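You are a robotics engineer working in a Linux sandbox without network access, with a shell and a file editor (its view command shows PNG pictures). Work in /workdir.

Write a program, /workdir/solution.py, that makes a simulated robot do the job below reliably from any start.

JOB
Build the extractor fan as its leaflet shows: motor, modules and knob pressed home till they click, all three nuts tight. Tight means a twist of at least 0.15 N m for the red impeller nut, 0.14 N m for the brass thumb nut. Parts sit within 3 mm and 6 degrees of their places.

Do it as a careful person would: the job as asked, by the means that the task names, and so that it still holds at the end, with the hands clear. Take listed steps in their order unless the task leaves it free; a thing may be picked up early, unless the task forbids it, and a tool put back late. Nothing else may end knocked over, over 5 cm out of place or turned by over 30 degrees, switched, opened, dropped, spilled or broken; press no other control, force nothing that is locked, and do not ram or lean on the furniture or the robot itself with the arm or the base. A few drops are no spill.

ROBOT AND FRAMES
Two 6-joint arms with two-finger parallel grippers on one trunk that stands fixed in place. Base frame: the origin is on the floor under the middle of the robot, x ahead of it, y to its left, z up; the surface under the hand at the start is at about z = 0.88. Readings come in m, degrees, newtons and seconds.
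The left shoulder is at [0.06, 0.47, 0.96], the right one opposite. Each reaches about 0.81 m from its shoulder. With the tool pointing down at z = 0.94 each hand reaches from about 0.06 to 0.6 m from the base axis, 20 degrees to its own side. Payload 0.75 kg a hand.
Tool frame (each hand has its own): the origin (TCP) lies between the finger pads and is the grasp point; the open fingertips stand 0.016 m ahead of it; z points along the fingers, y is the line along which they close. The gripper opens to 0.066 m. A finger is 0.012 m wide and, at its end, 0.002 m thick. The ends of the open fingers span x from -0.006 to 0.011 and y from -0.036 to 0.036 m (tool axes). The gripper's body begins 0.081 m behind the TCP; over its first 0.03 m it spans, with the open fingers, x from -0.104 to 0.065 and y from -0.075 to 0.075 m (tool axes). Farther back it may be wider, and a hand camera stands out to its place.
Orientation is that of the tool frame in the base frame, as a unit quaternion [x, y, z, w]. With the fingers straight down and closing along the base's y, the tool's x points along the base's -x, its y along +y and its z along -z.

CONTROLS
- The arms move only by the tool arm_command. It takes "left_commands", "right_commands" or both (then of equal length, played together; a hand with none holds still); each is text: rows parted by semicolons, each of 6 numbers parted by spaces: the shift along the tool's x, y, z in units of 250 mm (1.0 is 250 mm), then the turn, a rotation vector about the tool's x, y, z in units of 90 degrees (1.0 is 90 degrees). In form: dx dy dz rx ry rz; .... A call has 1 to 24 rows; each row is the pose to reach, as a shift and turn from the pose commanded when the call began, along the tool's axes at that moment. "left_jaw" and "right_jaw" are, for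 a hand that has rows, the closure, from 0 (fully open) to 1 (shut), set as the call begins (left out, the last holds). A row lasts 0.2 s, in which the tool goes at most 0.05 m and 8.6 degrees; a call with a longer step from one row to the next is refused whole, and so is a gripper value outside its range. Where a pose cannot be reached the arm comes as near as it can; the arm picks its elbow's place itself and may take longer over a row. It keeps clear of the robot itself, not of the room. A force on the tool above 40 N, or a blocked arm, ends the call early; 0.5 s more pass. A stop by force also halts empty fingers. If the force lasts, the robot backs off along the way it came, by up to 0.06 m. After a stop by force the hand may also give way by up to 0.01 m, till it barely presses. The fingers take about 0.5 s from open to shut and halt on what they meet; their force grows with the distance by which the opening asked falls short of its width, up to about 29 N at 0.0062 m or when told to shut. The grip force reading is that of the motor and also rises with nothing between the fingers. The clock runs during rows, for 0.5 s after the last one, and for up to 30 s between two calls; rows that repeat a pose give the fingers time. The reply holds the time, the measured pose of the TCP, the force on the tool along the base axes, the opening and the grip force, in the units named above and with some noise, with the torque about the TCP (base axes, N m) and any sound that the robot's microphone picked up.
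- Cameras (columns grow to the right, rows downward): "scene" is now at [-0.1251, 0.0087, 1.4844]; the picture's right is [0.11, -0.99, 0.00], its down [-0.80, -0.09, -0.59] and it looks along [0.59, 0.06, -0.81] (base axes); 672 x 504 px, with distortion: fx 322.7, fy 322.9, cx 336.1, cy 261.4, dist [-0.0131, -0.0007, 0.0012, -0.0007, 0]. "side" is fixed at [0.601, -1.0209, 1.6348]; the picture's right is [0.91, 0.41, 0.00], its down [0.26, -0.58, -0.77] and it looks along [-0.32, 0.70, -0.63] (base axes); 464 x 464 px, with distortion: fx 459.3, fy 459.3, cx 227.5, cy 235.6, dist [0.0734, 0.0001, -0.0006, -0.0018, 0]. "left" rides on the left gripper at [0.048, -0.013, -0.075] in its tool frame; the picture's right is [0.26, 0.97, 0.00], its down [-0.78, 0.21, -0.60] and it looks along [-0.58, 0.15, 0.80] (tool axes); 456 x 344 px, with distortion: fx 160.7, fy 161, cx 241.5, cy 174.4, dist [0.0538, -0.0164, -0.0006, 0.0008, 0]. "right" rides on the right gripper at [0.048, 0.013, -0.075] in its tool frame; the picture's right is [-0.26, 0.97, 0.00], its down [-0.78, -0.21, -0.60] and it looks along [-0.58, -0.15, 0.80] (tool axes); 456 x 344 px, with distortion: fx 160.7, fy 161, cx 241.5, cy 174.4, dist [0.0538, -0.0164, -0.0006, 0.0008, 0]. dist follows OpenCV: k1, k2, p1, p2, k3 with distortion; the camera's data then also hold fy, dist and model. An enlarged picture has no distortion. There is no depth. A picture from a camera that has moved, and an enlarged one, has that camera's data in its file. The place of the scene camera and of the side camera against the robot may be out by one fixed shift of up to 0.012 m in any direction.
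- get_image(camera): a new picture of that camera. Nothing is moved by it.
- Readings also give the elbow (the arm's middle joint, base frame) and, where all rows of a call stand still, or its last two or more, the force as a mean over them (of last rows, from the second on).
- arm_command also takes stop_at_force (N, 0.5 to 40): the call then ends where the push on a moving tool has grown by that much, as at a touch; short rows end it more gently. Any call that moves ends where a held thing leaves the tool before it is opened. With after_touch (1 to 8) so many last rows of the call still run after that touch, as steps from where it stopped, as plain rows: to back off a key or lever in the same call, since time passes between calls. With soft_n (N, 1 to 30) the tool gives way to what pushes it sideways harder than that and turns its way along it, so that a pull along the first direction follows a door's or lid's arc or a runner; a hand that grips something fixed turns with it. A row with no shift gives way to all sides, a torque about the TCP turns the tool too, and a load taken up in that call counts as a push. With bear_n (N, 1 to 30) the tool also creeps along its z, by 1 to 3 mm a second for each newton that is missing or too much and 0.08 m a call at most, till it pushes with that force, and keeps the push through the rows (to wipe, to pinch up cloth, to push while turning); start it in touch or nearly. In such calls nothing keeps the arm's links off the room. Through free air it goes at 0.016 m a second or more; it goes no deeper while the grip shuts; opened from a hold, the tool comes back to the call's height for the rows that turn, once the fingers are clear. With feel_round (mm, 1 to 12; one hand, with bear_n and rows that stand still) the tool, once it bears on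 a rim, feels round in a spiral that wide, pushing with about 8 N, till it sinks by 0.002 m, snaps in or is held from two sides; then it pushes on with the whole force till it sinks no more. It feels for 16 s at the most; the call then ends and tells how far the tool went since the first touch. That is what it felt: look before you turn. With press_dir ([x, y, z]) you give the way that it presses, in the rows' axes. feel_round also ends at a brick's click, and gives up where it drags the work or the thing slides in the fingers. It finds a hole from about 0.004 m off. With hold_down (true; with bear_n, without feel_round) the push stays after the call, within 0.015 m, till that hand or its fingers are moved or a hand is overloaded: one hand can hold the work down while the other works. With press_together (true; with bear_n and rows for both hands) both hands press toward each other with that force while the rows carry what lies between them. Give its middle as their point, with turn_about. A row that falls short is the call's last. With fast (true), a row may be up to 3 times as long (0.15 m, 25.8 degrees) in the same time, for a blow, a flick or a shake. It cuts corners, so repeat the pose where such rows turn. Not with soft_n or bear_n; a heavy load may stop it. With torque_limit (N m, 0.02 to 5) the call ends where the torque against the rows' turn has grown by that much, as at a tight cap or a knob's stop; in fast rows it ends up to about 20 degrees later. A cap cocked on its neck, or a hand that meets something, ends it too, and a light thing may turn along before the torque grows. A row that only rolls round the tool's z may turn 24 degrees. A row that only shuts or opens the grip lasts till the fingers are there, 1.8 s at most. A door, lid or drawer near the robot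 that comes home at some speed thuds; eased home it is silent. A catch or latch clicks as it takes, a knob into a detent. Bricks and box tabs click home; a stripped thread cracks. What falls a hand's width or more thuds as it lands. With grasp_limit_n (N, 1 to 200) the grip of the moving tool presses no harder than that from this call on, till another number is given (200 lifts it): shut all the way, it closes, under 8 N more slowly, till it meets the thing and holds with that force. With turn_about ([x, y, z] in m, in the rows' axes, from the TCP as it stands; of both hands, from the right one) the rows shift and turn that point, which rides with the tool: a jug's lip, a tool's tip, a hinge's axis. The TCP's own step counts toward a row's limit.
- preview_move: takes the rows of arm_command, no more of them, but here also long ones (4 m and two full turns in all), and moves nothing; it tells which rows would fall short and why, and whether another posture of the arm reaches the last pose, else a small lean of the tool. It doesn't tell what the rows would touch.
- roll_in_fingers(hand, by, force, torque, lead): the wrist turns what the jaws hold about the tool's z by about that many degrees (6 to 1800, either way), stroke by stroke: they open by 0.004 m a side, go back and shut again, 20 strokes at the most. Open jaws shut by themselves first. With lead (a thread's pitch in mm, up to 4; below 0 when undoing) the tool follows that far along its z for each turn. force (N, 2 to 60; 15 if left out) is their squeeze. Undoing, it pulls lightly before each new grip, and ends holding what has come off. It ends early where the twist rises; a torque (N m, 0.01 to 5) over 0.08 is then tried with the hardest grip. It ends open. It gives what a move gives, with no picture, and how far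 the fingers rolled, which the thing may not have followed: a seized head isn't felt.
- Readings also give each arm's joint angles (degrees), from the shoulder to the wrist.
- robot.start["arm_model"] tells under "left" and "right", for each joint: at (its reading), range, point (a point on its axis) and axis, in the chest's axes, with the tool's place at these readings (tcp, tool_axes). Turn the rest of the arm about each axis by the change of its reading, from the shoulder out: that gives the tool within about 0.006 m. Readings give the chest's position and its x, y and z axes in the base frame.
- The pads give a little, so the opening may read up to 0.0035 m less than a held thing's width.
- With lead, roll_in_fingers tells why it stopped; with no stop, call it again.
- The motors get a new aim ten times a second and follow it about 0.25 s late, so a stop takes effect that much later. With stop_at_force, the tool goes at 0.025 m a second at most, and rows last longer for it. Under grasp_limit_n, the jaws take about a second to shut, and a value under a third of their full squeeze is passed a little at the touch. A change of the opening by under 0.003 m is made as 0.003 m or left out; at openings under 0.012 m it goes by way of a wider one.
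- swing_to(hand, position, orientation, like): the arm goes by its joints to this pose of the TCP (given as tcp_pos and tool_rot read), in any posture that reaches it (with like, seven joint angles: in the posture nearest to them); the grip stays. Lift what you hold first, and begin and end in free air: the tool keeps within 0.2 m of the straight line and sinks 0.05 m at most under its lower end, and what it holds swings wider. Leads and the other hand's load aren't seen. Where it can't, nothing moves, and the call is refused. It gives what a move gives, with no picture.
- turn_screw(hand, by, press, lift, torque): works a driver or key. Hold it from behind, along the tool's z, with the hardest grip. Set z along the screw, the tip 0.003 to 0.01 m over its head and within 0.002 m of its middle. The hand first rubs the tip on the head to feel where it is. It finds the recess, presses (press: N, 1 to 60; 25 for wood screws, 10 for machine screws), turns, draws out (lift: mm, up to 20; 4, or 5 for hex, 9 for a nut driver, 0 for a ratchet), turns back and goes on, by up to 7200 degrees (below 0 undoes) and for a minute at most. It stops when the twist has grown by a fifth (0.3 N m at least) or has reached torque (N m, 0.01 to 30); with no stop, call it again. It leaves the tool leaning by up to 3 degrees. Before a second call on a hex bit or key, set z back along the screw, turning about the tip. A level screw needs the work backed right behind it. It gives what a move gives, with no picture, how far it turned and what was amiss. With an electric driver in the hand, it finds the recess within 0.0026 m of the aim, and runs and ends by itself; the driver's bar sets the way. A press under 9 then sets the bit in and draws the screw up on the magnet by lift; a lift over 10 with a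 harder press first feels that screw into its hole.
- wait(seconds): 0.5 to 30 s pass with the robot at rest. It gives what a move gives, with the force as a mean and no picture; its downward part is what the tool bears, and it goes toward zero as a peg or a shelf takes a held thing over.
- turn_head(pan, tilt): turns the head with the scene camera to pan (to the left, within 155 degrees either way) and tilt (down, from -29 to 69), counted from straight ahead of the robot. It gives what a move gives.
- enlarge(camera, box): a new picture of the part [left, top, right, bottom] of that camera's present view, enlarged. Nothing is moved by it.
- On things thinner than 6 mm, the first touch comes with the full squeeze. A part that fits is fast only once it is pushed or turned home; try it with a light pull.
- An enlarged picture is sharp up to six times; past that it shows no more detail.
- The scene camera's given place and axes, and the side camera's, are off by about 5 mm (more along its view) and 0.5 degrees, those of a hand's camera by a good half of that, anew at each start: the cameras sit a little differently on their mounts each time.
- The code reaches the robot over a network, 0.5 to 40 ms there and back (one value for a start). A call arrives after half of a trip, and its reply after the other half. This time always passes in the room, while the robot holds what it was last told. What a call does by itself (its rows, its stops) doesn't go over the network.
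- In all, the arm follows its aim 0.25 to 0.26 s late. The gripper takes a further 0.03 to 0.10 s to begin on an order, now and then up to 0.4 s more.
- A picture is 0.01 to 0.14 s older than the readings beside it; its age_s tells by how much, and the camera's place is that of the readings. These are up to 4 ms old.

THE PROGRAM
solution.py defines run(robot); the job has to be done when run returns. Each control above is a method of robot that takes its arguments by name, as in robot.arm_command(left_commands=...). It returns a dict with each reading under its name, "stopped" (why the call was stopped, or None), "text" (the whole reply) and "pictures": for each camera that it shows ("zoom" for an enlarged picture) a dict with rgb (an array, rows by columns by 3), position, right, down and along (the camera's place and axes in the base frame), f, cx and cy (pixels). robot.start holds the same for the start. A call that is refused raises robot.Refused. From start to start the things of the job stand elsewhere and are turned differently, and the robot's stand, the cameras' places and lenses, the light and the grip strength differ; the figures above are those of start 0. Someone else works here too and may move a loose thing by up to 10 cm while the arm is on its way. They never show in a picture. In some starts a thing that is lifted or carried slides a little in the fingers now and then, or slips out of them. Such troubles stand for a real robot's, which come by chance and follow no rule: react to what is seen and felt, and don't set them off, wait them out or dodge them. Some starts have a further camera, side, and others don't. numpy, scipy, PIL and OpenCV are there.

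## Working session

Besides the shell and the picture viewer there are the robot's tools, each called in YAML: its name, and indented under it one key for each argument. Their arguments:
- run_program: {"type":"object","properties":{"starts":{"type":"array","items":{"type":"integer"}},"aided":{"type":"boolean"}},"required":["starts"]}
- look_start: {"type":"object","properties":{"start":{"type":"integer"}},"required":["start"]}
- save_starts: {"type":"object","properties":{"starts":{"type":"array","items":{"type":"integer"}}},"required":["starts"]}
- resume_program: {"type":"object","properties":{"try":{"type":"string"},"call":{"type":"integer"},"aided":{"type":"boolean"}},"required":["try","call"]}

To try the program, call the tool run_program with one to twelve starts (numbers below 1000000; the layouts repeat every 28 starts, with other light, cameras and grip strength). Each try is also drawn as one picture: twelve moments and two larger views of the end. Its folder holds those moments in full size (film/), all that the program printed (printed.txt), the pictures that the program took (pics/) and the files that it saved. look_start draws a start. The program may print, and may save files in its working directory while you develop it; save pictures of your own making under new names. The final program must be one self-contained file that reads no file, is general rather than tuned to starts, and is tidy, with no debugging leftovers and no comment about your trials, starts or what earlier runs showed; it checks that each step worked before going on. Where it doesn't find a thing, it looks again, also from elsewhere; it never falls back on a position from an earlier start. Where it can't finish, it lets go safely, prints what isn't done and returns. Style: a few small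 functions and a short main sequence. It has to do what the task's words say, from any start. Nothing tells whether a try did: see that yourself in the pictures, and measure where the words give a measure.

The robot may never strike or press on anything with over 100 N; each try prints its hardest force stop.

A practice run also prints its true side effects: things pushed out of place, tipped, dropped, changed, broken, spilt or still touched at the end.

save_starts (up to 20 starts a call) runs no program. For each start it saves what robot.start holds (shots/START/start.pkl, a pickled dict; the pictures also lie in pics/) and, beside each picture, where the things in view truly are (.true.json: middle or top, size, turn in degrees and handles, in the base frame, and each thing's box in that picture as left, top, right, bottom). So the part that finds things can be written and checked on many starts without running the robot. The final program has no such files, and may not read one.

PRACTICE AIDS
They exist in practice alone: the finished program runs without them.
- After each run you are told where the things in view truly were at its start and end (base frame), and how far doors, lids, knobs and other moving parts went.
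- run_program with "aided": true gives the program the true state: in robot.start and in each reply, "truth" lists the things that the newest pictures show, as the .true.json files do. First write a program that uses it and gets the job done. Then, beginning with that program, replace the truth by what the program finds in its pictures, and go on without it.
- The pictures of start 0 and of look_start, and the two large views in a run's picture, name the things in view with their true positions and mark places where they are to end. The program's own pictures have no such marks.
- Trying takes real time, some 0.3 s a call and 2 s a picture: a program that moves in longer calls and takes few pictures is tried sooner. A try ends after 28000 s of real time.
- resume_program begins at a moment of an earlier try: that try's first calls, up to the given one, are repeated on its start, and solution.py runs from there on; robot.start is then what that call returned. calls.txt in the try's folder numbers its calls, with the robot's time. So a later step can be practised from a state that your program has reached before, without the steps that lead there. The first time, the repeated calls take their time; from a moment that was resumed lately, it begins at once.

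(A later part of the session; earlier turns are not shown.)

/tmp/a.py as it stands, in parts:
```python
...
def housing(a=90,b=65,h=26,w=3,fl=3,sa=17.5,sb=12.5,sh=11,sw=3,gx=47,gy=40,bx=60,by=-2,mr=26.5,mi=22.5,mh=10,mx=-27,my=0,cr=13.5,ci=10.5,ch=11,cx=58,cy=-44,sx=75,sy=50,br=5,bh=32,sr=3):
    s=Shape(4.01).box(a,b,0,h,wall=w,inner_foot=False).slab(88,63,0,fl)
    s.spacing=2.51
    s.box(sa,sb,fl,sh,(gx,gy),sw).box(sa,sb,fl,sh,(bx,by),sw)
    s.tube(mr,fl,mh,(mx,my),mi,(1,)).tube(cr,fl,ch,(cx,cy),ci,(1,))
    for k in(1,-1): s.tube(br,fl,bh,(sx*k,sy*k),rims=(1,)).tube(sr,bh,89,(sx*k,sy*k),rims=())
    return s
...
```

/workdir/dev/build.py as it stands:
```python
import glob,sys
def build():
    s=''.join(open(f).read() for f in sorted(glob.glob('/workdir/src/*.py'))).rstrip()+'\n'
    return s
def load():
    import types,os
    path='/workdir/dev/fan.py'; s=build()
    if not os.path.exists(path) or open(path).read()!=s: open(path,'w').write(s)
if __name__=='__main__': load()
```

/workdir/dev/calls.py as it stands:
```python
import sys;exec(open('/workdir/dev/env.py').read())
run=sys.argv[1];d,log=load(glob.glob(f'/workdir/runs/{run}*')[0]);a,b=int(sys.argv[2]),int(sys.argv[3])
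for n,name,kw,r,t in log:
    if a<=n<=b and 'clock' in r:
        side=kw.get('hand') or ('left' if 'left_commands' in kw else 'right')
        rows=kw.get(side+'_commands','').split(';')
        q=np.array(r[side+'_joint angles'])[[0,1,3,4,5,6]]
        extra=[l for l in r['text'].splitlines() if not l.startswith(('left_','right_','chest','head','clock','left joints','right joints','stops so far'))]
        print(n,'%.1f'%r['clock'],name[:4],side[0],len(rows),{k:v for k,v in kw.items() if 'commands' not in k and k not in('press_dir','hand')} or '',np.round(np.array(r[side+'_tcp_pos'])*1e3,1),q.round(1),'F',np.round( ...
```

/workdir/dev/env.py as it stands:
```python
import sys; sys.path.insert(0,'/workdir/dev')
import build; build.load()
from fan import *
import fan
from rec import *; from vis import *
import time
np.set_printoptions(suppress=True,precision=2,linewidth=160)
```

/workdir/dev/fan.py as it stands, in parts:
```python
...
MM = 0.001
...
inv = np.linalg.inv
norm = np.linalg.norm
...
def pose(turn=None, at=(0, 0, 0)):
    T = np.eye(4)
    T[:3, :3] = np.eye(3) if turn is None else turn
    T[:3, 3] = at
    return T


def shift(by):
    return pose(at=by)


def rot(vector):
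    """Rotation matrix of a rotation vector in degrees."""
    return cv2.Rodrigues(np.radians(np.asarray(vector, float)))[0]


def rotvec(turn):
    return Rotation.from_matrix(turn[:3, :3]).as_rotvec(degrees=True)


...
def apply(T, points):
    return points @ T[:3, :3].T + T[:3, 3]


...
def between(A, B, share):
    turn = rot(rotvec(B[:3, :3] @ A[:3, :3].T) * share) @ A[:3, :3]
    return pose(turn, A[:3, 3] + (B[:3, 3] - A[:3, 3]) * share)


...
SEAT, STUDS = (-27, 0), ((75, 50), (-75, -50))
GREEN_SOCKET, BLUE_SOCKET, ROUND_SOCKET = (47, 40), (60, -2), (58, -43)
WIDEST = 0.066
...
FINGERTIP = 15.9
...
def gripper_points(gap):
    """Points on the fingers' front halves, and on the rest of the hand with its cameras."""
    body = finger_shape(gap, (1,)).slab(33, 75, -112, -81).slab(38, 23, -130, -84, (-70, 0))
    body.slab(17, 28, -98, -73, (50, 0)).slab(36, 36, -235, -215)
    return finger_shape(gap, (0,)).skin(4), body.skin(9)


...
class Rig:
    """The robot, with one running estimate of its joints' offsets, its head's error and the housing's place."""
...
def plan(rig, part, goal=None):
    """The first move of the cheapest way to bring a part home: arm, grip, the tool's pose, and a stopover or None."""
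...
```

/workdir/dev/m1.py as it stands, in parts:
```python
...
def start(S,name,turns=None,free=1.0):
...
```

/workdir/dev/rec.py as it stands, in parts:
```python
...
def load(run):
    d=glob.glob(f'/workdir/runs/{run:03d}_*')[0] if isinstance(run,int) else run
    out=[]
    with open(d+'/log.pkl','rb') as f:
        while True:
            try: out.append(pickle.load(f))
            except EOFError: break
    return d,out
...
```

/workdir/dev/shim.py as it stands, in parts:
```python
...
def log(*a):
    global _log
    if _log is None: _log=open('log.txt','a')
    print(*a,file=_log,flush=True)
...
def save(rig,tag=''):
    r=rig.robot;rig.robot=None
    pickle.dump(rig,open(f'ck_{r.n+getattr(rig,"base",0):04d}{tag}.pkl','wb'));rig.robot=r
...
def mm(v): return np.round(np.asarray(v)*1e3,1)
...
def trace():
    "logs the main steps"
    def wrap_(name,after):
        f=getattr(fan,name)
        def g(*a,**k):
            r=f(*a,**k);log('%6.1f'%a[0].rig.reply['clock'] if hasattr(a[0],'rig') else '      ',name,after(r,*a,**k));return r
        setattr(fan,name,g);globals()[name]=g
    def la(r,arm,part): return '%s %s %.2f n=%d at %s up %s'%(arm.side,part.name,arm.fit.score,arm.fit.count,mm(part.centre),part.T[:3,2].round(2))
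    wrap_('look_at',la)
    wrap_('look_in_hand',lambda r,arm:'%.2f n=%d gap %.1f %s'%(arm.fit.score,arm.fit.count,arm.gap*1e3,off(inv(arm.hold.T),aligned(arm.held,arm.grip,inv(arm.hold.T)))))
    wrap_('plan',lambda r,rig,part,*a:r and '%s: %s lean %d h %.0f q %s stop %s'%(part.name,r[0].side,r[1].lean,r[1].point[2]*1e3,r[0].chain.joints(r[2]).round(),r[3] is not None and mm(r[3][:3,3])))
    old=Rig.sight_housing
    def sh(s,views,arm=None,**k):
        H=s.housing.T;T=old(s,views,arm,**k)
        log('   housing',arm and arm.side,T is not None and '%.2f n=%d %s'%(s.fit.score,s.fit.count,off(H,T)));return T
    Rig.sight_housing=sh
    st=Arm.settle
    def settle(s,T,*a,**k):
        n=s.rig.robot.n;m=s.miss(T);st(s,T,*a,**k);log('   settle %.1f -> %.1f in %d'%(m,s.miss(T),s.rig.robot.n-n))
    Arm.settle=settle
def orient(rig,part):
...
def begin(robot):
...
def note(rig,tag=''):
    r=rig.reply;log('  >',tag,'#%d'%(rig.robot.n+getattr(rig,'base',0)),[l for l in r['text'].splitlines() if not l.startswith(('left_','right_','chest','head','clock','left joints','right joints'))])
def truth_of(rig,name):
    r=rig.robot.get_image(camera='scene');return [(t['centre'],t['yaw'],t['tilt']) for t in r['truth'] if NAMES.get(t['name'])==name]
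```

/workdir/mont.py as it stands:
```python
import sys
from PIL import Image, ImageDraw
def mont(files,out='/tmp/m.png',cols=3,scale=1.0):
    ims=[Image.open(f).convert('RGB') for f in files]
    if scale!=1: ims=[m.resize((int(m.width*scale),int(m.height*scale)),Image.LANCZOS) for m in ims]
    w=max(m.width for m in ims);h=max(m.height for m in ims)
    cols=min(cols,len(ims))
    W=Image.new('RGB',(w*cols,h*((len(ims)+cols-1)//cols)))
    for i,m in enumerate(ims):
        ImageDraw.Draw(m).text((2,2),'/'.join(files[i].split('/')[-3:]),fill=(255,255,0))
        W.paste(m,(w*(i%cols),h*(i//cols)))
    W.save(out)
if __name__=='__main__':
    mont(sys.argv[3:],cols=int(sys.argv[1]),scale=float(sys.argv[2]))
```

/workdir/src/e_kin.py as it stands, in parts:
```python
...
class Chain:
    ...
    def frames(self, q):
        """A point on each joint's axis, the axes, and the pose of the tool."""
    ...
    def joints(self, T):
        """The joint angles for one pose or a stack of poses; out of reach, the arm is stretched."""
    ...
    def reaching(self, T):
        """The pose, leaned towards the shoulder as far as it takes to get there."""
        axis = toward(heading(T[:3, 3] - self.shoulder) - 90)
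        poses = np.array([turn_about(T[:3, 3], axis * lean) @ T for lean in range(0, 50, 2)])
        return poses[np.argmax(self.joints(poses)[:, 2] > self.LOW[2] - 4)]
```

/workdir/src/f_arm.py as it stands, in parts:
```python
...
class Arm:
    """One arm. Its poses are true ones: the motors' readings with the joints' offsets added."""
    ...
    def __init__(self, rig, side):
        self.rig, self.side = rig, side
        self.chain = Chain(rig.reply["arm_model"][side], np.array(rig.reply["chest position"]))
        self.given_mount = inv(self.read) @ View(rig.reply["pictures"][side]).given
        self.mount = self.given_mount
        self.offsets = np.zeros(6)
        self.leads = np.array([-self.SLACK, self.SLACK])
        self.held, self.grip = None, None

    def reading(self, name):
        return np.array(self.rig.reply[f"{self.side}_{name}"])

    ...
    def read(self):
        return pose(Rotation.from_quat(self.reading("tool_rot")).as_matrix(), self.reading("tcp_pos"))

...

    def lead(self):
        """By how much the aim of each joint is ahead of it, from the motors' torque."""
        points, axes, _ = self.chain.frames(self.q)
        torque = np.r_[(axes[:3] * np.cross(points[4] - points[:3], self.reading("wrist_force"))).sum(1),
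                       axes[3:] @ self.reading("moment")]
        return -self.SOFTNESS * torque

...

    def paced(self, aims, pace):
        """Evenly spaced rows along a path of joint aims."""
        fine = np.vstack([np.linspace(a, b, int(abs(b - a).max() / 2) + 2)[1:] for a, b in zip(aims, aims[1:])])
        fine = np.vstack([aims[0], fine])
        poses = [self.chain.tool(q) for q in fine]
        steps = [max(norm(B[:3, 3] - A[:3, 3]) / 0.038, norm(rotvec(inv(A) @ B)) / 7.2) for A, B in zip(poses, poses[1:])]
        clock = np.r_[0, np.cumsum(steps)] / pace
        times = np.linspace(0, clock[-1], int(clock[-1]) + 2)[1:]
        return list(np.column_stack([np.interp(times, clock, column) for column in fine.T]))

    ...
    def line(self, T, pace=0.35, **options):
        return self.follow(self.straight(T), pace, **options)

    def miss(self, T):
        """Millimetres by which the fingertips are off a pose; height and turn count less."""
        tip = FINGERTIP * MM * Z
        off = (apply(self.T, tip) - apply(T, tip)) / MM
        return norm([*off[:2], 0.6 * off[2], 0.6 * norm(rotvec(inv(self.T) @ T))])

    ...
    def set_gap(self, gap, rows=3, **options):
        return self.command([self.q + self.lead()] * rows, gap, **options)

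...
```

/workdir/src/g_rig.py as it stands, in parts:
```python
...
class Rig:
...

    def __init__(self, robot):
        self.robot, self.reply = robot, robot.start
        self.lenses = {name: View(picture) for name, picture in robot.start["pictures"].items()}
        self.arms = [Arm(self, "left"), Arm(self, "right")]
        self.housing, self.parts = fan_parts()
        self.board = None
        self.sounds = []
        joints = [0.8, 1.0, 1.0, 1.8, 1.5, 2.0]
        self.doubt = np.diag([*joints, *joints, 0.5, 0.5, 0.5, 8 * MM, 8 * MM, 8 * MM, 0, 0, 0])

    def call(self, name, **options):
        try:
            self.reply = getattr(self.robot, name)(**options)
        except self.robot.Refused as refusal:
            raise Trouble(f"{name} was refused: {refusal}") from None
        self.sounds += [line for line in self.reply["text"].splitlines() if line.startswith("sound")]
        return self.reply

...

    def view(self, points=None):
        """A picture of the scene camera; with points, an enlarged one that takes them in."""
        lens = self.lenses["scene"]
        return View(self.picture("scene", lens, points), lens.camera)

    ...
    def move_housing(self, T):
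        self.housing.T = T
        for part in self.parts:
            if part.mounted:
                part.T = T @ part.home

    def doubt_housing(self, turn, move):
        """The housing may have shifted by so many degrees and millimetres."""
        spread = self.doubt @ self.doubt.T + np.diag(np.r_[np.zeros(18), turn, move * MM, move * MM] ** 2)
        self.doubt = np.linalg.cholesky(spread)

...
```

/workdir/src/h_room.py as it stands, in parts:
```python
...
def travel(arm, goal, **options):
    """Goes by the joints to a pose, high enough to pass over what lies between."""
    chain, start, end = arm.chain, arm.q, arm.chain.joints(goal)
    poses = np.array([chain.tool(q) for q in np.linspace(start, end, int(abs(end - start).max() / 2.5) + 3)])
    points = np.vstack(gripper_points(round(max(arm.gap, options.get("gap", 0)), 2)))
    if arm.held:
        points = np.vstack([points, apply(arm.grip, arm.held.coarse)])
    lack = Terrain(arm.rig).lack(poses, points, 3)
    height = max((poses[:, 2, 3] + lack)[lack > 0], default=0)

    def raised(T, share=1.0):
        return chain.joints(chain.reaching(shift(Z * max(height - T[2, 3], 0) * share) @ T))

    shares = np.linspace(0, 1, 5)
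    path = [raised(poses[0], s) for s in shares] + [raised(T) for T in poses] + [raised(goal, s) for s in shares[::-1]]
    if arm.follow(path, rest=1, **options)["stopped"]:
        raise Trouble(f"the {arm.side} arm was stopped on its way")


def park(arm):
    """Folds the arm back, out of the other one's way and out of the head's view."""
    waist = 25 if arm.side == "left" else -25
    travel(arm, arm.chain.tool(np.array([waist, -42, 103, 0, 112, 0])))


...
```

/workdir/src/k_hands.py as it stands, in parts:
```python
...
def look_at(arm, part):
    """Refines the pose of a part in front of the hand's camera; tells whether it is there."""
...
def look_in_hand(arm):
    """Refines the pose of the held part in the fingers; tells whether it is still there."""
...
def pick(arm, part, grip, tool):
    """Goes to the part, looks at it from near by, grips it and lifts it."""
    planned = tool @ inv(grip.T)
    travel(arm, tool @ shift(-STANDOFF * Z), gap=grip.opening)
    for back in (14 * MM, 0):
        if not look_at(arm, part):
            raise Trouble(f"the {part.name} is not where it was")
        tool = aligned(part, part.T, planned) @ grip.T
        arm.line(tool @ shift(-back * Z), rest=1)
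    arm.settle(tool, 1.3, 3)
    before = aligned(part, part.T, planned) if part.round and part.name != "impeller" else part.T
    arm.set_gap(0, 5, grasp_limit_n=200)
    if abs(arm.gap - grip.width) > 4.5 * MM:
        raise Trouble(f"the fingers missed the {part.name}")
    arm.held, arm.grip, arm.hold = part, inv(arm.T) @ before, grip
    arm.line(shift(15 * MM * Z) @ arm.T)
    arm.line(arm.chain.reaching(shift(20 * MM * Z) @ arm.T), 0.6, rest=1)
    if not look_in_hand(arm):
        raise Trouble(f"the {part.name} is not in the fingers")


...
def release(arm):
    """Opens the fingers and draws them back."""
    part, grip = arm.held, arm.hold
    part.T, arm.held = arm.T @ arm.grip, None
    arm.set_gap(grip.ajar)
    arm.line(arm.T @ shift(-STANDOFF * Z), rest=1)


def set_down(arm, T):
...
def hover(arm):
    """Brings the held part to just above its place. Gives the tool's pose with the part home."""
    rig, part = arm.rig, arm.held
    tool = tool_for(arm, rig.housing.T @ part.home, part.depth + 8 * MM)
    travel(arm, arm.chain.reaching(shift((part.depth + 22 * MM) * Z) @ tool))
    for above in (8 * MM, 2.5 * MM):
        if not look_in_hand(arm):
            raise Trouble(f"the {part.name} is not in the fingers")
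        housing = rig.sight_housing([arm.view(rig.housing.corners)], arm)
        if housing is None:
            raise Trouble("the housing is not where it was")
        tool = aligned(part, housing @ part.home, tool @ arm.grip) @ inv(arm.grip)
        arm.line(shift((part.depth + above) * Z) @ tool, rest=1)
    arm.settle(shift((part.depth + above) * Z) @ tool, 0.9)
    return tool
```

```bash
cd /workdir
python3 - <<'E'
p='src/f_arm.py';s=open(p).read()
a=s.index("    SLACK =");b=s.index("    def __init__")
s=s[:a]+'''    SLACK = np.array([0.1, 0.7, 0.25, 0.15, 0.25, 0.1])  # degrees by which the aim leads a moving joint
    SOFTNESS = np.array([0.28, 0.38, 0.25, 0.7, 0.65, 2.0])  # degrees for each N m

'''+s[b:]
s=s.replace("""        self.held, self.grip = None, None
""","""        self.aim, self.trust = self.read, 1
        self.held, self.grip, self.hold = None, None, None
""")
a=s.index("    def lead(self):");b=s.index("    def paced")
s=s[:a]+'''    def track_aim(self, known):
        """The commanded pose is not reported, but shows in the motors' torque."""
        points, axes, _ = self.chain.frames(self.q)
        torque = np.r_[(axes[:3] * np.cross(points[4] - points[:3], self.reading("wrist_force"))).sum(1),
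                       axes[3:] @ self.reading("moment")]
        self.trust = min(self.trust + 1, 8) if known else 1
        self.aim = between(self.aim, self.chain.tool(self.q - self.offsets - self.SOFTNESS * torque), 1 / self.trust)

    def command(self, aims, gap=None, **options):
        """Sends one call whose rows are these commanded poses; tells whether it ran to its end."""
        steps = [inv(self.aim) @ T for T in aims]
        rows = [" ".join(f"{v:.5f}" for v in [*(D[:3, 3] / 0.25), *(rotvec(D) / 90)]) for D in steps]
        options[f"{self.side}_commands"] = ";".join(rows)
        if gap is not None:
            options[f"{self.side}_jaw"] = float(np.clip(1 - gap / WIDEST, 0, 1))
        reply = self.rig.call("arm_command", **options)
        ended = not reply["stopped"] and "out of reach" not in reply["text"]
        self.aim = aims[-1]
        self.track_aim(ended and not options.keys() & {"bear_n", "soft_n"})
        return ended

    def stay(self, rows, gap=None, **options):
        return self.command([self.aim] * rows, gap, **options)

    def follow(self, path, pace=1.0, rest=1, free=True, **options):
        """Goes through a list of joint angles, each joint's aim leading by its friction."""
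        at = before = self.q
        aims, ways = [self.chain.joints(self.aim) + self.offsets], np.zeros(6, int)
        lead = np.clip(aims[0] - at, *self.leads * 0.7)
        for q in path:
            moving = abs(q - at) > 0.1
            ways = np.where(moving, q > at, ways)
            lead = np.where(moving, self.leads[ways, range(6)], lead)
            at = np.where(moving, q, at)
            aims.append(q + lead)
        rows = [self.chain.tool(q - self.offsets) for q in self.paced(aims, pace)]
        rows += rows[-1:] * rest
        for chunk in np.array_split(rows, (len(rows) - 1) // 24 + 1):
            if not self.command(chunk, **options):
                return False
        if free:
            moved = np.flatnonzero((self.q - before) * (2 * ways - 1) > 0.2)
            self.leads[ways[moved], moved] += 0.2 * np.clip(path[-1] - self.q, -0.6, 0.6)[moved]
        return True

'''+s[b:]
a=s.index("    def miss(self");b=s.index("    def view(self")
s=s[:a]+'''    def miss(self, T, point, height=0.5):
        """Millimetres by which a point of the tool's frame is off its place in a pose; the turn counts a little."""
        off = (apply(self.T, point) - apply(T, point)) / MM
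        return norm([*off[:2], height * off[2], 0.5 * norm(rotvec(inv(self.T) @ T))])

    def settle(self, T, within, point=FINGERTIP * MM * Z, height=0.5, tries=4):
        for _ in range(tries):
            if self.miss(T, point, height) < within:
                break
            self.line(T)

'''+s[b:]
open(p,'w').write(s)

p='src/e_kin.py';s=open(p).read()
s=s.replace("""        return poses[np.argmax(self.joints(poses)[:, 2] > self.LOW[2] - 4)]""","""        q = self.joints(poses)
        return poses[np.argmax((q[:, 2] > self.LOW[2] - 4) & (q[:, 4] < self.HIGH[4]))]""")
open(p,'w').write(s)

p='src/g_rig.py';s=open(p).read()
s=s.replace('''line.startswith("sound")''','''line.startswith("heard")''')
open(p,'w').write(s)

p='src/h_room.py';s=open(p).read()
s=s.replace('''    """Goes by the joints to a pose, high enough to pass over what lies between."""''','''    """Goes to a pose, high enough to pass over what lies between."""''')
s=s.replace("""    points = np.vstack(gripper_points(round(max""","""    poses[:, :3, 3] = np.linspace(poses[0, :3, 3], goal[:3, 3], len(poses))
    points = np.vstack(gripper_points(round(max""")
s=s.replace("""    if arm.follow(path, rest=1, **options)["stopped"]:""","""    if not arm.follow(path, **options):""")
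s=s.replace('waist = 25 if arm.side == "left" else -25','waist = -40 if arm.side == "left" else 40')
open(p,'w').write(s)

p='src/k_hands.py';s=open(p).read()
s=s.replace(", rest=1)",")").replace("arm.settle(tool, 1.3, 3)","arm.settle(tool, 1.5)").replace("arm.set_gap(0, 5, grasp_limit_n=200)","arm.stay(5, 0)").replace("arm.set_gap(grip.ajar)","arm.stay(3, grip.ajar)")
s=s.replace("arm.line(shift(-2 * MM * Z) @ tool, 0.1)","arm.line(shift(-2 * MM * Z) @ tool, 0.1, free=False)")
s=s.replace("""    part.T, arm.held = arm.T @ arm.grip, None
""","""    arm.line(arm.T, free=False)
    part.T, arm.held = arm.T @ arm.grip, None
""")
s=s.replace("arm.settle(shift((part.depth + above) * Z) @ tool, 0.9)","arm.settle(shift((part.depth + above) * Z) @ tool, 1.0, arm.grip[:3, 3], 0.25)").replace("(8 * MM, 2.5 * MM)","(10 * MM, 4 * MM)")
open(p,'w').write(s)

p='dev/shim.py';s=open(p).read()
a=s.index("    def settle(s,T");b=s.index("    Arm.settle=settle")
s=s[:a]+'''    def settle(s,T,*a,**k):
        n=s.rig.robot.n;m=mm((s.T-T)[:3,3]);st(s,T,*a,**k);log('   settle',m,'->',mm((s.T-T)[:3,3]),'in',s.rig.robot.n-n)
'''+s[b:]
s=s.replace("'left joints','right joints'))])","'left joints','right joints','stops so far'))])")
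open(p,'w').write(s)
E
cat > solution.py <<'E'
exec(open('/workdir/dev/env.py').read())
import shim
from shim import *
def run(robot):
    rig=begin(robot)
    for part in rig.parts[:4]:
        while True:
            arm,grip,tool,stop=fan.plan(rig,part)
            for o in rig.arms:
                if o is not arm and abs(o.q[1]+42)>5: park(o)
            fan.pick(arm,part,grip,tool);save(rig,'_picked')
            if stop is None: break
            fan.set_down(arm,stop);fan.look_at(arm,part)
        tool=fan.hover(arm);save(rig,'_hover');log('hover',off(tool,arm.T))
        if part.name=='red nut':
            arm.view(part.centre+(part.corners-part.centre)*3);break
        arm.line(shift(-2*MM*Z)@tool,0.08,rest=2,free=False);note(rig);log('down',off(tool,arm.T),arm.reading('wrist_force'))
        if (arm.T-tool)[2,3]>0.6*part.depth:
            arm.stay(4,bear_n=10,feel_round=5,press_dir=list(-arm.T[2,:3]));note(rig);log('feel',off(tool,arm.T),arm.reading('wrist_force'))
        arm.stay(10,bear_n=8 if part.name!='motor' else 25,press_dir=list(-arm.T[2,:3]));note(rig);log('press',off(tool,arm.T),arm.reading('wrist_force'))
        fan.look_in_hand(arm)
        fan.release(arm);log(truth_of(rig,part.name),truth_of(rig,'housing'))
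        part.mounted=True;rig.doubt_housing(1,2);rig.move_housing(rig.housing.T);save(rig,'_done')
E
python3 - <<'E'
exec(open('/workdir/dev/env.py').read())
import json,pickle
for s in range(14):
    d=json.load(open(f'/workdir/shots/{s}/pics/000_scene.true.json'))
    d=d if isinstance(d,list) else d['things']
    h=[t for t in d if t['name']=='fan housing'][0];b=[t for t in d if t['name']=='fan parts board'][0]
    T=pose(rot(Z*h['yaw']),h['centre'])
    out=[]
    for at in (SEAT,*STUDS,GREEN_SOCKET,BLUE_SOCKET,ROUND_SOCKET):
        p=apply(T,np.array([*at,0])*MM);out.append(min(norm(p[:2]-[.06,y]) for y in(.47,-.47)))
    print(s,b['centre'][:2],h['centre'][:2],h['yaw'],np.round(out,3).tolist(),[t['name'].split()[-1] for t in d if t.get('tilt',0)>15])
E
```

```text
0 [0.332, 0.01] [0.332, 0.02] -90.0 [0.503, 0.525, 0.436, 0.542, 0.508, 0.489] ['module', 'capacitor']
1 [0.332, -0.19] [0.332, -0.18] -90.0 [0.418, 0.387, 0.427, 0.395, 0.355, 0.326] ['motor', 'nut', 'module', 'capacitor']
2 [0.432, 0.01] [0.421, 0.045] -13.0 [0.536, 0.594, 0.534, 0.575, 0.608, 0.615] ['motor', 'module', 'capacitor']
3 [0.382, -0.04] [0.382, -0.03] -90.0 [0.567, 0.521, 0.505, 0.534, 0.497, 0.473] ['motor', 'module', 'capacitor']
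4 [0.482, -0.09] [0.455, -0.057] 13.0 [0.549, 0.649, 0.481, 0.633, 0.622, 0.6] ['module', 'capacitor', 'nut']
5 [0.332, 0.01] [0.332, 0.02] -90.0 [0.503, 0.525, 0.436, 0.542, 0.508, 0.489] ['motor', 'module', 'capacitor']
6 [0.432, -0.04] [0.432, -0.03] -90.0 [0.597, 0.558, 0.533, 0.569, 0.53, 0.504] ['motor', 'module', 'capacitor']
7 [0.332, 0.01] [0.348, 0.015] -10.0 [0.521, 0.559, 0.494, 0.544, 0.582, 0.549] ['motor', 'module', 'capacitor', 'nut']
8 [0.482, -0.04] [0.49, -0.017] 13.0 [0.602, 0.648, 0.534, 0.64, 0.674, 0.653] ['motor', 'module', 'capacitor', 'nut']
9 [0.432, -0.09] [0.432, -0.08] -90.0 [0.559, 0.527, 0.566, 0.536, 0.496, 0.467] ['motor', 'module', 'capacitor', 'nut']
10 [0.332, 0.01] [0.332, 0.02] -90.0 [0.503, 0.525, 0.436, 0.542, 0.508, 0.489] ['motor', 'nut', 'module', 'capacitor']
11 [0.482, -0.04] [0.482, -0.03] -90.0 [0.629, 0.597, 0.565, 0.607, 0.566, 0.538] ['motor', 'module', 'capacitor', 'knob']
12 [0.332, 0.01] [0.332, 0.02] -90.0 [0.503, 0.525, 0.436, 0.542, 0.508, 0.489] ['motor', 'nut', 'module', 'capacitor']
13 [0.332, 0.01] [0.332, 0.02] -90.0 [0.503, 0.525, 0.436, 0.542, 0.508, 0.489] ['motor', 'module', 'capacitor', 'nut']
```

run_program:
  starts: [0]
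  aided: true

```text
start 0: the program ran to its end; ended at 220 s after 171 calls; force stops 0; side effects: xf spinner is still touched; picture: runs/012_start0/film.png
truly, at the start (base frame, m): fan housing middle [0.332, 0.02, 0.934], turned -90.0 degrees; grey duct ring middle [0.377, -0.155, 0.913], turned -90.0 degrees; black impeller middle [0.384, -0.284, 0.903], turned -90.0 degrees; fan cover middle [0.388, 0.356, 0.922], turned -144.0 degrees; fan motor middle [0.27, -0.125, 0.92], turned -90.0 degrees; red impeller nut middle [0.227, -0.271, 0.897], turned 6.0 degrees; blue timer module middle [0.387, 0.155, 0.931], turned -90.0 degrees; green humidity module middle [0.223, 0.236, 0.898], turned 152.0 degrees; yellow capacitor middle [0.425, 0.004, 0.899], turned 10.0 degrees; brass thumb nut middle [0.268, -0.197, 0.895], turned -107.0 degrees; brass thumb nut middle [0.224, -0.036, 0.895], turned 62.0 degrees; blue timer knob middle [0.303, -0.245, 0.896], turned -35.0 degrees; fan parts board middle [0.332, 0.01, 0.884], turned -90.0 degrees; tooth mug middle [0.494, 0.165, 0.928], turned 0.0 degrees; toothbrush middle [0.471, -0.035, 0.888], turned -92.0 degrees; toothbrush middle [0.504, -0.025, 0.888], turned -88.0 degrees
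truly, at the end (base frame, m): fan housing middle [0.334, 0.018, 0.934], turned -90.0 degrees; grey duct ring middle [0.334, 0.046, 0.917], turned -1.0 degrees; black impeller middle [0.325, 0.072, 0.937], turned -177.0 degrees; fan cover middle [0.389, 0.356, 0.922], turned -144.0 degrees; fan motor middle [0.335, 0.045, 0.924], turned -134.0 degrees; red impeller nut middle [0.332, 0.044, 0.983], turned 134.0 degrees; blue timer module middle [0.387, 0.155, 0.931], turned -90.0 degrees; green humidity module middle [0.223, 0.236, 0.898], turned 152.0 degrees; yellow capacitor middle [0.428, 0.004, 0.899], turned 10.0 degrees; brass thumb nut middle [0.268, -0.197, 0.895], turned -107.0 degrees; brass thumb nut middle [0.224, -0.036, 0.895], turned 62.0 degrees; blue timer knob middle [0.303, -0.245, 0.896], turned -35.0 degrees; fan parts board middle [0.332, 0.01, 0.884], turned -90.0 degrees; toothbrush middle [0.471, -0.035, 0.888], turned -92.0 degrees; toothbrush middle [0.504, -0.025, 0.888], turned -88.0 degrees; tooth mug middle [0.494, 0.165, 0.928], turned 0.0 degrees
truly, parts that move: ultraviolet steriliser start button slides from 0 (shut) to 3 (open) mm: -0 at the start, -0 to -0 on the way, -0 at the end; counter top left drawer slides from 0 (shut) to 391 (open) mm: 0 at the start, 0 to 0 on the way, 0 at the end; ultrasonic cleaner start button slides from 0 (shut) to 3 (open) mm: -0 at the start, -0 to -0 on the way, -0 at the end
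```

```bash
cd /workdir && tail -n +12 runs/012_start0/log.txt | grep -v "look_at\|housing [lr]" | cut -c1-520; ls runs/012_start0/pics | tail -12; python3 dev/mont.py 3 1 $(ls runs/012_start0/pics/*zoom.png | tail -13 | sed -n '1p;2p;3p;11p;12p;13p')
```

```text
       plan duct ring: right lean 0 h 37 q [51. 19. 88.  0. 73. -9.] stop False
   settle [ 1.  -0.4  0.7] -> [ 1.  -0.4  0.7] in 0
  42.9 look_in_hand 0.65 n=184 gap 2.2 [-1.  -0.   0.7] mm [-0.5  0.2  0. ] deg
  47.4 look_in_hand 0.67 n=184 gap 2.2 [-1.1 -0.1  0.7] mm [-0.5  0.2  0. ] deg
  48.5 look_in_hand 0.65 n=184 gap 2.2 [-1.1 -0.1  0.8] mm [-0.5  0.1  0. ] deg
   settle [ -0.1   1.1 -10.6] -> [ -0.5   0.1 -11.4] in 4
hover [-0.5  0.2 -5.5] mm [-1.4  0.3 -0.1] deg
  >  #46 []
down [-0.2  0.4 -0. ] mm [ 0.3  0.2 -0.2] deg [11.6 20.2  8.9]
  >  #47 []
press [-0.2  0.4  0. ] mm [ 1.1  0.2 -0.2] deg [ 8.2 15.4 13.4]
  58.2 look_in_hand 0.60 n=184 gap 2.2 [-1.   0.6 -0.1] mm [0.5 0.  0. ] deg
[([0.333, 0.049, 0.917], 0.0, 0)] [([0.333, 0.021, 0.934], -90.0, 0)]
       plan motor: left lean -24 h 15 q [-70.  44.  53.  -2.  59.   6.] stop [290.  157.  888.6]
   settle [ 0.6  0.3 -1.9] -> [ 0.6  0.3 -1.9] in 0
  78.1 look_in_hand 0.70 n=478 gap 42.7 [0.3 0.2 2.5] mm [ 0.3 -0.4 -0. ] deg
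  81.6 look_in_hand 0.71 n=479 gap 42.7 [0.3 0.2 2.5] mm [ 0.6 -0.4 -0. ] deg
       plan motor: left lean 0 h 15 q [-54.  12. 103.   0.  65.   6.] stop False
   settle [ 0.4 -1.5  2.3] -> [-0.2 -0.5  1.2] in 2
  98.5 look_in_hand 0.70 n=478 gap 42.7 [-0.   0.1 -0.1] mm [0.1 0.2 0. ] deg
 101.2 look_in_hand 0.67 n=478 gap 42.7 [-0.1  0.1  0. ] mm [-0.1  0.2  0. ] deg
 102.3 look_in_hand 0.69 n=478 gap 42.7 [-0.1  0.1  0. ] mm [0.  0.2 0. ] deg
   settle [ 1.4  0.4 -0.8] -> [ 0.6 -0.5 -0.7] in 2
hover [ -0.7   0.4 -10.3] mm [-0.1 -0.1 -0.2] deg
  >  #92 []
down [-0.8  0.7 -2.4] mm [-0.3 -0.5  0.1] deg [ 2.8 -3.7 12.3]
  >  #93 ['heard: snap']
press [-1.   1.3 -1.2] mm [-0.7 -1.6  0.1] deg [ 1.1 -0.9 28.8]
 110.4 look_in_hand 0.66 n=468 gap 42.7 [-0.5 -0.2  0.5] mm [-0.9  1.5  0. ] deg
[([0.335, 0.045, 0.924], -134.0, 0)] [([0.334, 0.018, 0.934], -90.0, 0)]
       plan impeller: right lean 12 h 22 q [26. 16. 97.  5. 78. 25.] stop False
   settle [-0.  -0.2 -0.2] -> [-0.  -0.2 -0.2] in 0
 128.3 look_in_hand 0.68 n=255 gap 30.9 [0.  0.2 0.5] mm [-0.3 -0.3 -0. ] deg
 137.1 look_in_hand 0.63 n=255 gap 30.9 [0.1 0.2 0.5] mm [-0.3 -0.2  0. ] deg
 138.5 look_in_hand 0.59 n=255 gap 30.9 [0.1 0.2 0.5] mm [-0.3 -0.2 -0. ] deg
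   settle [-2.8  1.8 -2.7] -> [-2.7  1.2 -2.9] in 4
hover [  7.4  -2.5 -39.5] mm [-0.3 -0.1 -0.4] deg
  >  #122 []
down [ 10.3  -2.9 -37.3] mm [ 1.1  4.4 -0.1] deg [ 5.5 13.4 26.9]
  >  #123 ['the right tool went since the first touch: [0.0013, 0.0042, -0.003]']
feel [ 13.4  -5.  -33.7] mm [ 1.6  4.1 -0.9] deg [ 9.5 26.2 20.5]
  >  #124 []
press [ 13.   -4.2 -33.9] mm [ 1.7  4.  -0.8] deg [ 2.8 11.1 14.3]
 166.6 look_in_hand 0.60 n=238 gap 30.6 [3.5 0.5 4.6] mm [ 0.4 -9.5  0. ] deg
[([0.325, 0.074, 0.939], -168.0, 80)] [([0.335, 0.018, 0.934], -90.0, 0)]
       plan red nut: right lean 34 h 8 q [ 68.   6. 120. -23.  80. -34.] stop [248.  136.  888.4]
   settle [0.2 0.3 0.7] -> [0.2 0.3 0.7] in 0
 183.6 look_in_hand 0.65 n=89 gap 22.6 [-0.3 -0.7 -5.3] mm [ 2.3 -3.   0. ] deg
 187.7 look_in_hand 0.67 n=89 gap 22.6 [-0.4 -0.8 -5.5] mm [ 2.1 -2.5  0. ] deg
       plan red nut: left lean 0 h 8 q [-62.  12. 105.   2.  64.  27.] stop False
   settle [ 0.1 -1.4  3.1] -> [-0.5 -0.1  1.9] in 1
 210.3 look_in_hand 0.56 n=77 gap 22.6 [ 0.4  0.4 -0.1] mm [-1.2 -2.   0. ] deg
 212.8 look_in_hand 0.58 n=76 gap 22.6 [ 0.3  0.5 -0.4] mm [0.4 1.  0. ] deg
 214.2 look_in_hand 0.58 n=77 gap 22.6 [ 0.2  0.6 -0.3] mm [0.  1.1 0. ] deg
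   settle [ 1.1 -3.9 13.5] -> [-0.7 -1.  13.6] in 4
hover [ -1.1  -1.1 -28.6] mm [-0.  -1.7 -0.1] deg
185_zoom.json
185_zoom.png
188_zoom.json
188_zoom.png
189_zoom.json
189_zoom.png
191_zoom.json
191_zoom.png
192_zoom.json
192_zoom.png
198_zoom.json
198_zoom.png
python3.13: can't open file '/workdir/dev/mont.py': [Errno 2] No such file or directory
```

View /tmp/m.png

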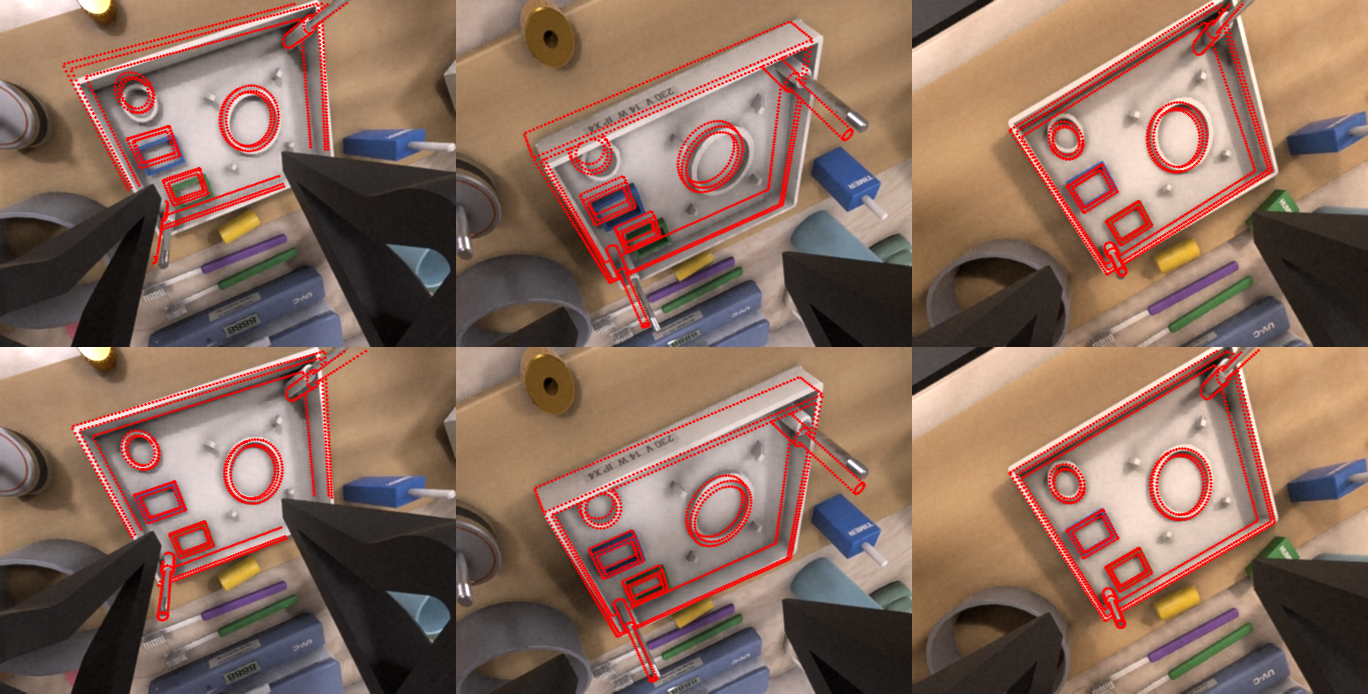

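```bash
cd /workdir && python3 dev/calls.py 012 35 47;python3 dev/calls.py 012 111 122; ls *.py; python3 mont.py 3 1 $(ls runs/012_start0/pics/*zoom.png | tail -16 | sed -n '1p;2p;3p;4p;5p;16p')
```

```text
35 47.4 arm_ r 19  [303.5   7.5 964.4] [ 63.4  41.1  45.6  -1.2  95.  -89.1] F [12. 26.  3.] M [-0.4   0.1  -0.03] g2.2 
38 48.5 arm_ r 2  [303.6   9.2 955.8] [ 63.4  41.1  47.2  -1.   92.9 -89.3] F [13. 26.  4.] M [-0.5   0.16 -0.02] g2.2 
41 49.7 arm_ r 2  [303.5   9.2 949. ] [ 63.4  41.1  48.5  -1.   91.7 -89.4] F [12. 27.  4.] M [-0.48  0.13 -0.05] g2.2 
42 50.6 arm_ r 2  [303.3   8.6 947.6] [ 63.4  41.   48.9  -1.   91.5 -89.4] F [14. 28.  4.] M [-0.48  0.14 -0.02] g2.2 
43 51.5 arm_ r 2  [303.3   8.6 947.6] [ 63.4  41.   48.9  -1.   91.5 -89.4] F [14. 27.  3.] M [-0.47  0.14  0.03] g2.2 
44 52.4 arm_ r 2  [303.3   8.6 947.6] [ 63.4  41.   48.9  -1.   91.5 -89.4] F [14. 27.  4.] M [-0.49  0.12 -0.04] g2.2 
45 53.4 arm_ r 2  [303.1   8.2 948.1] [ 63.4  40.8  49.2  -1.   91.4 -89.4] F [ 2.  6. -5.] M [ 0.04 -0.06 -0.03] g2.2 
46 55.7 arm_ r 9  [303.3   7.9 942.6] [ 63.4  39.2  53.3  -1.   87.3 -89.6] F [12. 20.  9.] M [-0.54  0.31  0.  ] g2.2 
47 58.2 arm_ r 10 {'bear_n': 8} [303.3   8.  942.6] [ 63.4  38.4  54.7  -1.   85.8 -89.6] F [ 8. 15. 13.] M [-0.65  0.31  0.02] g2.2 
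111 137.1 arm_ r 18  [ 326.6   44.6 1017.7] [  64.6   41.7   35.4   -5.8   90.5 -163.3] F [5. 9. 7.] M [-0.35  0.22 -0.05] g30.9 
114 138.5 arm_ r 3  [326.9  45.5 994.7] [  64.6   41.6   39.8   -5.8   87.1 -163.5] F [ 9. 22.  7.] M [-0.45  0.08 -0.09] g30.9 
117 139.7 arm_ r 2  [326.8  45.1 990.1] [  64.6   41.1   41.8   -5.7   85.6 -163.5] F [ 7. 14.  4.] M [-0.09 -0.08 -0.07] g30.9 
118 140.6 arm_ r 2  [326.6  44.  996.2] [  64.5   41.1   40.5   -5.6   86.8 -163.7] F [ -7. -13.  -9.] M [ 0.36 -0.27  0.  ] g30.9 
119 141.5 arm_ r 2  [326.8  44.5 991.3] [  64.5   41.1   41.5   -5.6   85.9 -163.7] F [ 9. 19.  6.] M [-0.42  0.1  -0.09] g30.9 
120 142.5 arm_ r 2  [327.3  44.5 992. ] [  64.5   41.1   41.4   -5.6   85.9 -163.7] F [-6. -7. -7.] M [ 0.19 -0.2   0.01] g30.9 
121 143.4 arm_ r 2  [326.9  44.5 989.9] [  64.4   41.    41.8   -5.4   85.6 -163.7] F [11. 26.  9.] M [-0.42  0.13 -0.08] g30.9 
122 147.3 arm_ r 17  [329.   47.3 988.5] [  64.4   36.7   50.6   -5.7   76.4 -163.1] F [ 6. 13. 27.] M [-0.45  0.17 -0.05] g30.9 
mont.py
solution.py
```

View /tmp/m.png

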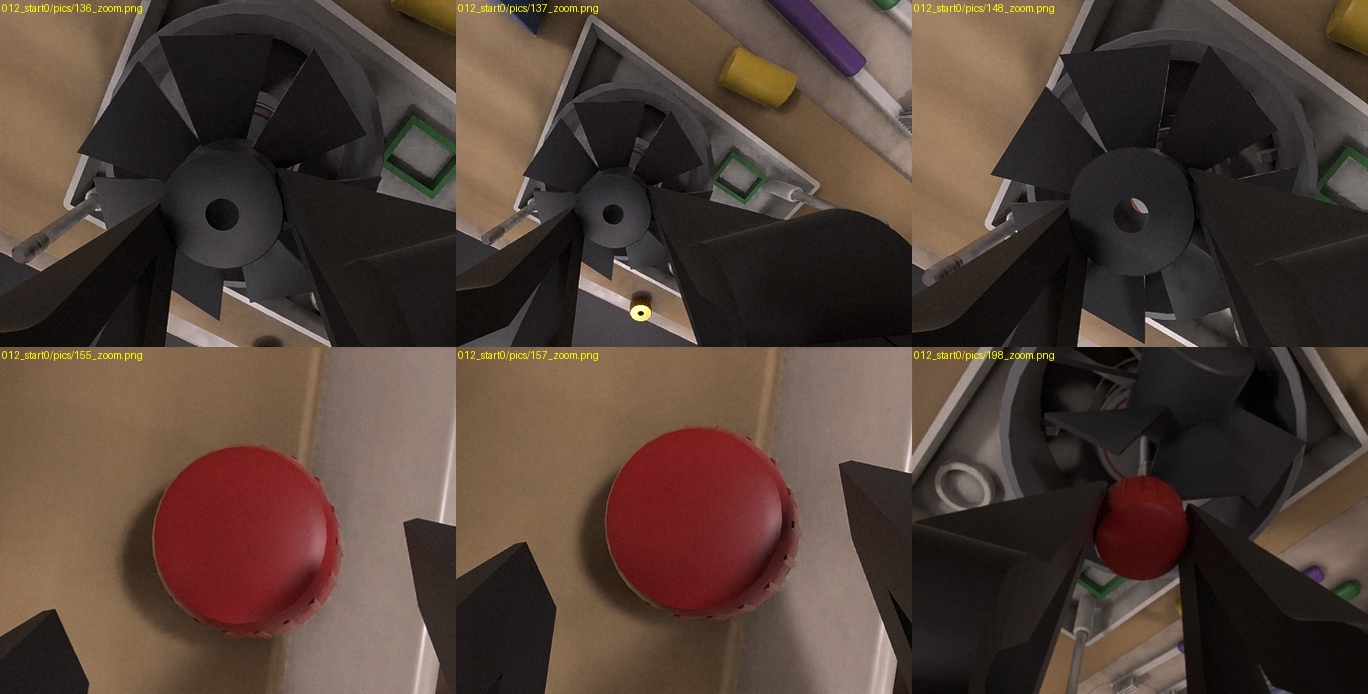

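```bash
cd /workdir && cat > dev/fric.py <<'E'
import sys;exec(open('/workdir/dev/env.py').read())
from shim import *
class R: pass
st=pickle.load(open('/workdir/shots/0/start.pkl','rb'))
for d in sys.argv[1:]:
  _,log=load(glob.glob(f'/workdir/runs/{d}*')[0]);rb=R();rb.start=st;rig=Rig(rb);rows=[];prev={}
  for n,name,kw,r,t in log:
    if 'clock' not in r or name not in('start','arm_command'): continue
    rig.reply=r
    for a in rig.arms:
        if a.side+'_commands' in kw and a.side in prev and 'bear_n' not in kw and not r['stopped']:
            p,ax,T=a.chain.frames(a.q)
            tq=np.r_[(ax[:3]*np.cross(p[4]-p[:3],a.reading('wrist_force'))).sum(1),ax[3:]@a.reading('moment')]
            rows.append(np.r_[norm((p[4]-p[0])[:2]),a.q-prev[a.side],-tq*a.SOFTNESS])
        prev[a.side]=a.q
  o=np.array(rows);print(d,len(o))
  for lo,hi in((0,.3),(.3,.42),(.42,.5),(.5,.6)):
    m=(o[:,0]>lo)&(o[:,0]<=hi)
    print(lo,m.sum(),' | '.join('%5.2f %5.2f'%tuple(np.median(o[k,7+j]) if k.sum() else np.nan for k in (m&(o[:,1+j]<-.15),m&(o[:,1+j]>.15))) for j in range(6)),'sh range',np.percentile(o[m,8],[5,95]) if m.sum() else '')
E
python3 dev/fric.py 010 011 012 009_start1 009_start8 2>/dev/null
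```

```text
010 67
0 10 -0.05  0.07 | -0.66  0.54 | -0.65  0.46 | -0.08  0.05 | -0.27  0.16 | -0.04 -0.01 sh range [-0.86  0.16]
0.3 21 -0.11  0.10 | -1.08  0.56 | -0.54  0.46 | -0.08  0.06 | -0.20  0.19 |  0.04 -0.03 sh range [-1.56  0.77]
0.42 9 -0.04 -0.01 | -1.48  0.85 | -0.56  0.46 | -0.08  0.06 | -0.28  0.26 |  0.07  0.02 sh range [-1.55  0.97]
0.5 27 -0.07  0.08 | -1.57  0.96 | -0.46  0.39 | -0.03  0.04 | -0.21  0.19 |  0.01  0.01 sh range [-1.83  2.24]
011 90
0 0   nan   nan |   nan   nan |   nan   nan |   nan   nan |   nan   nan |   nan   nan sh range 
0.3 45 -0.07  0.07 | -0.93  0.78 | -0.56  0.46 | -0.05  0.06 | -0.28  0.27 | -0.04  0.06 sh range [-1.11  0.75]
0.42 0   nan   nan |   nan   nan |   nan   nan |   nan   nan |   nan   nan |   nan   nan sh range 
0.5 45 -0.06  0.13 | -1.35  0.61 | -0.21  0.09 | -0.06  0.07 | -0.27  0.27 | -0.06  0.09 sh range [-1.53  0.77]
012 106
0 10 -0.07  0.08 | -0.68   nan | -0.60  0.03 | -0.06  0.07 | -0.23  0.27 |  0.05 -0.05 sh range [-0.82  0.06]
0.3 36 -0.06  0.06 | -1.31  0.77 | -0.68  0.48 | -0.07  0.06 | -0.20  0.21 | -0.02  0.01 sh range [-1.52  0.99]
0.42 15  0.01  0.07 | -1.25  0.83 | -0.57  0.82 | -0.03  0.02 | -0.28  0.22 | -0.01  0.03 sh range [-1.44  2.45]
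0.5 45 -0.02  0.08 |  0.20  0.88 | -0.42  0.43 | -0.06  0.04 | -0.23  0.20 | -0.05  0.02 sh range [-1.73  1.9 ]
009_start1 14
0 8 -0.06  0.06 | -0.72 -0.64 | -0.54  0.33 | -0.05  0.08 | -0.07  0.20 | -0.07 -0.01 sh range [-0.97 -0.6 ]
0.3 2 -0.02  0.13 |   nan  0.65 | -0.44   nan | -0.09  0.07 | -0.20   nan |   nan  0.01 sh range [0.57 0.73]
0.42 2   nan  0.14 | -1.26   nan |   nan  0.49 | -0.06   nan | -0.23   nan |   nan -0.12 sh range [-1.27 -1.25]
0.5 2 -0.02   nan | -1.44  1.00 | -0.21  0.01 |  0.00  0.10 | -0.18 -0.04 |   nan  0.05 sh range [-1.31  0.87]
009_start8 12
0 4 -0.07  0.05 | -0.68   nan |   nan  0.31 | -0.03  0.07 |   nan  0.26 | -0.14  0.05 sh range [-0.81 -0.37]
0.3 0   nan   nan |   nan   nan |   nan   nan |   nan   nan |   nan   nan |   nan   nan sh range 
0.42 8 -0.13  0.09 | -1.42 -0.10 | -0.09 -0.19 | -0.07  0.07 | -0.28  0.26 | -0.05  0.01 sh range [-1.51  0.35]
0.5 0   nan   nan |   nan   nan |   nan   nan |   nan   nan |   nan   nan |   nan   nan sh range 
```

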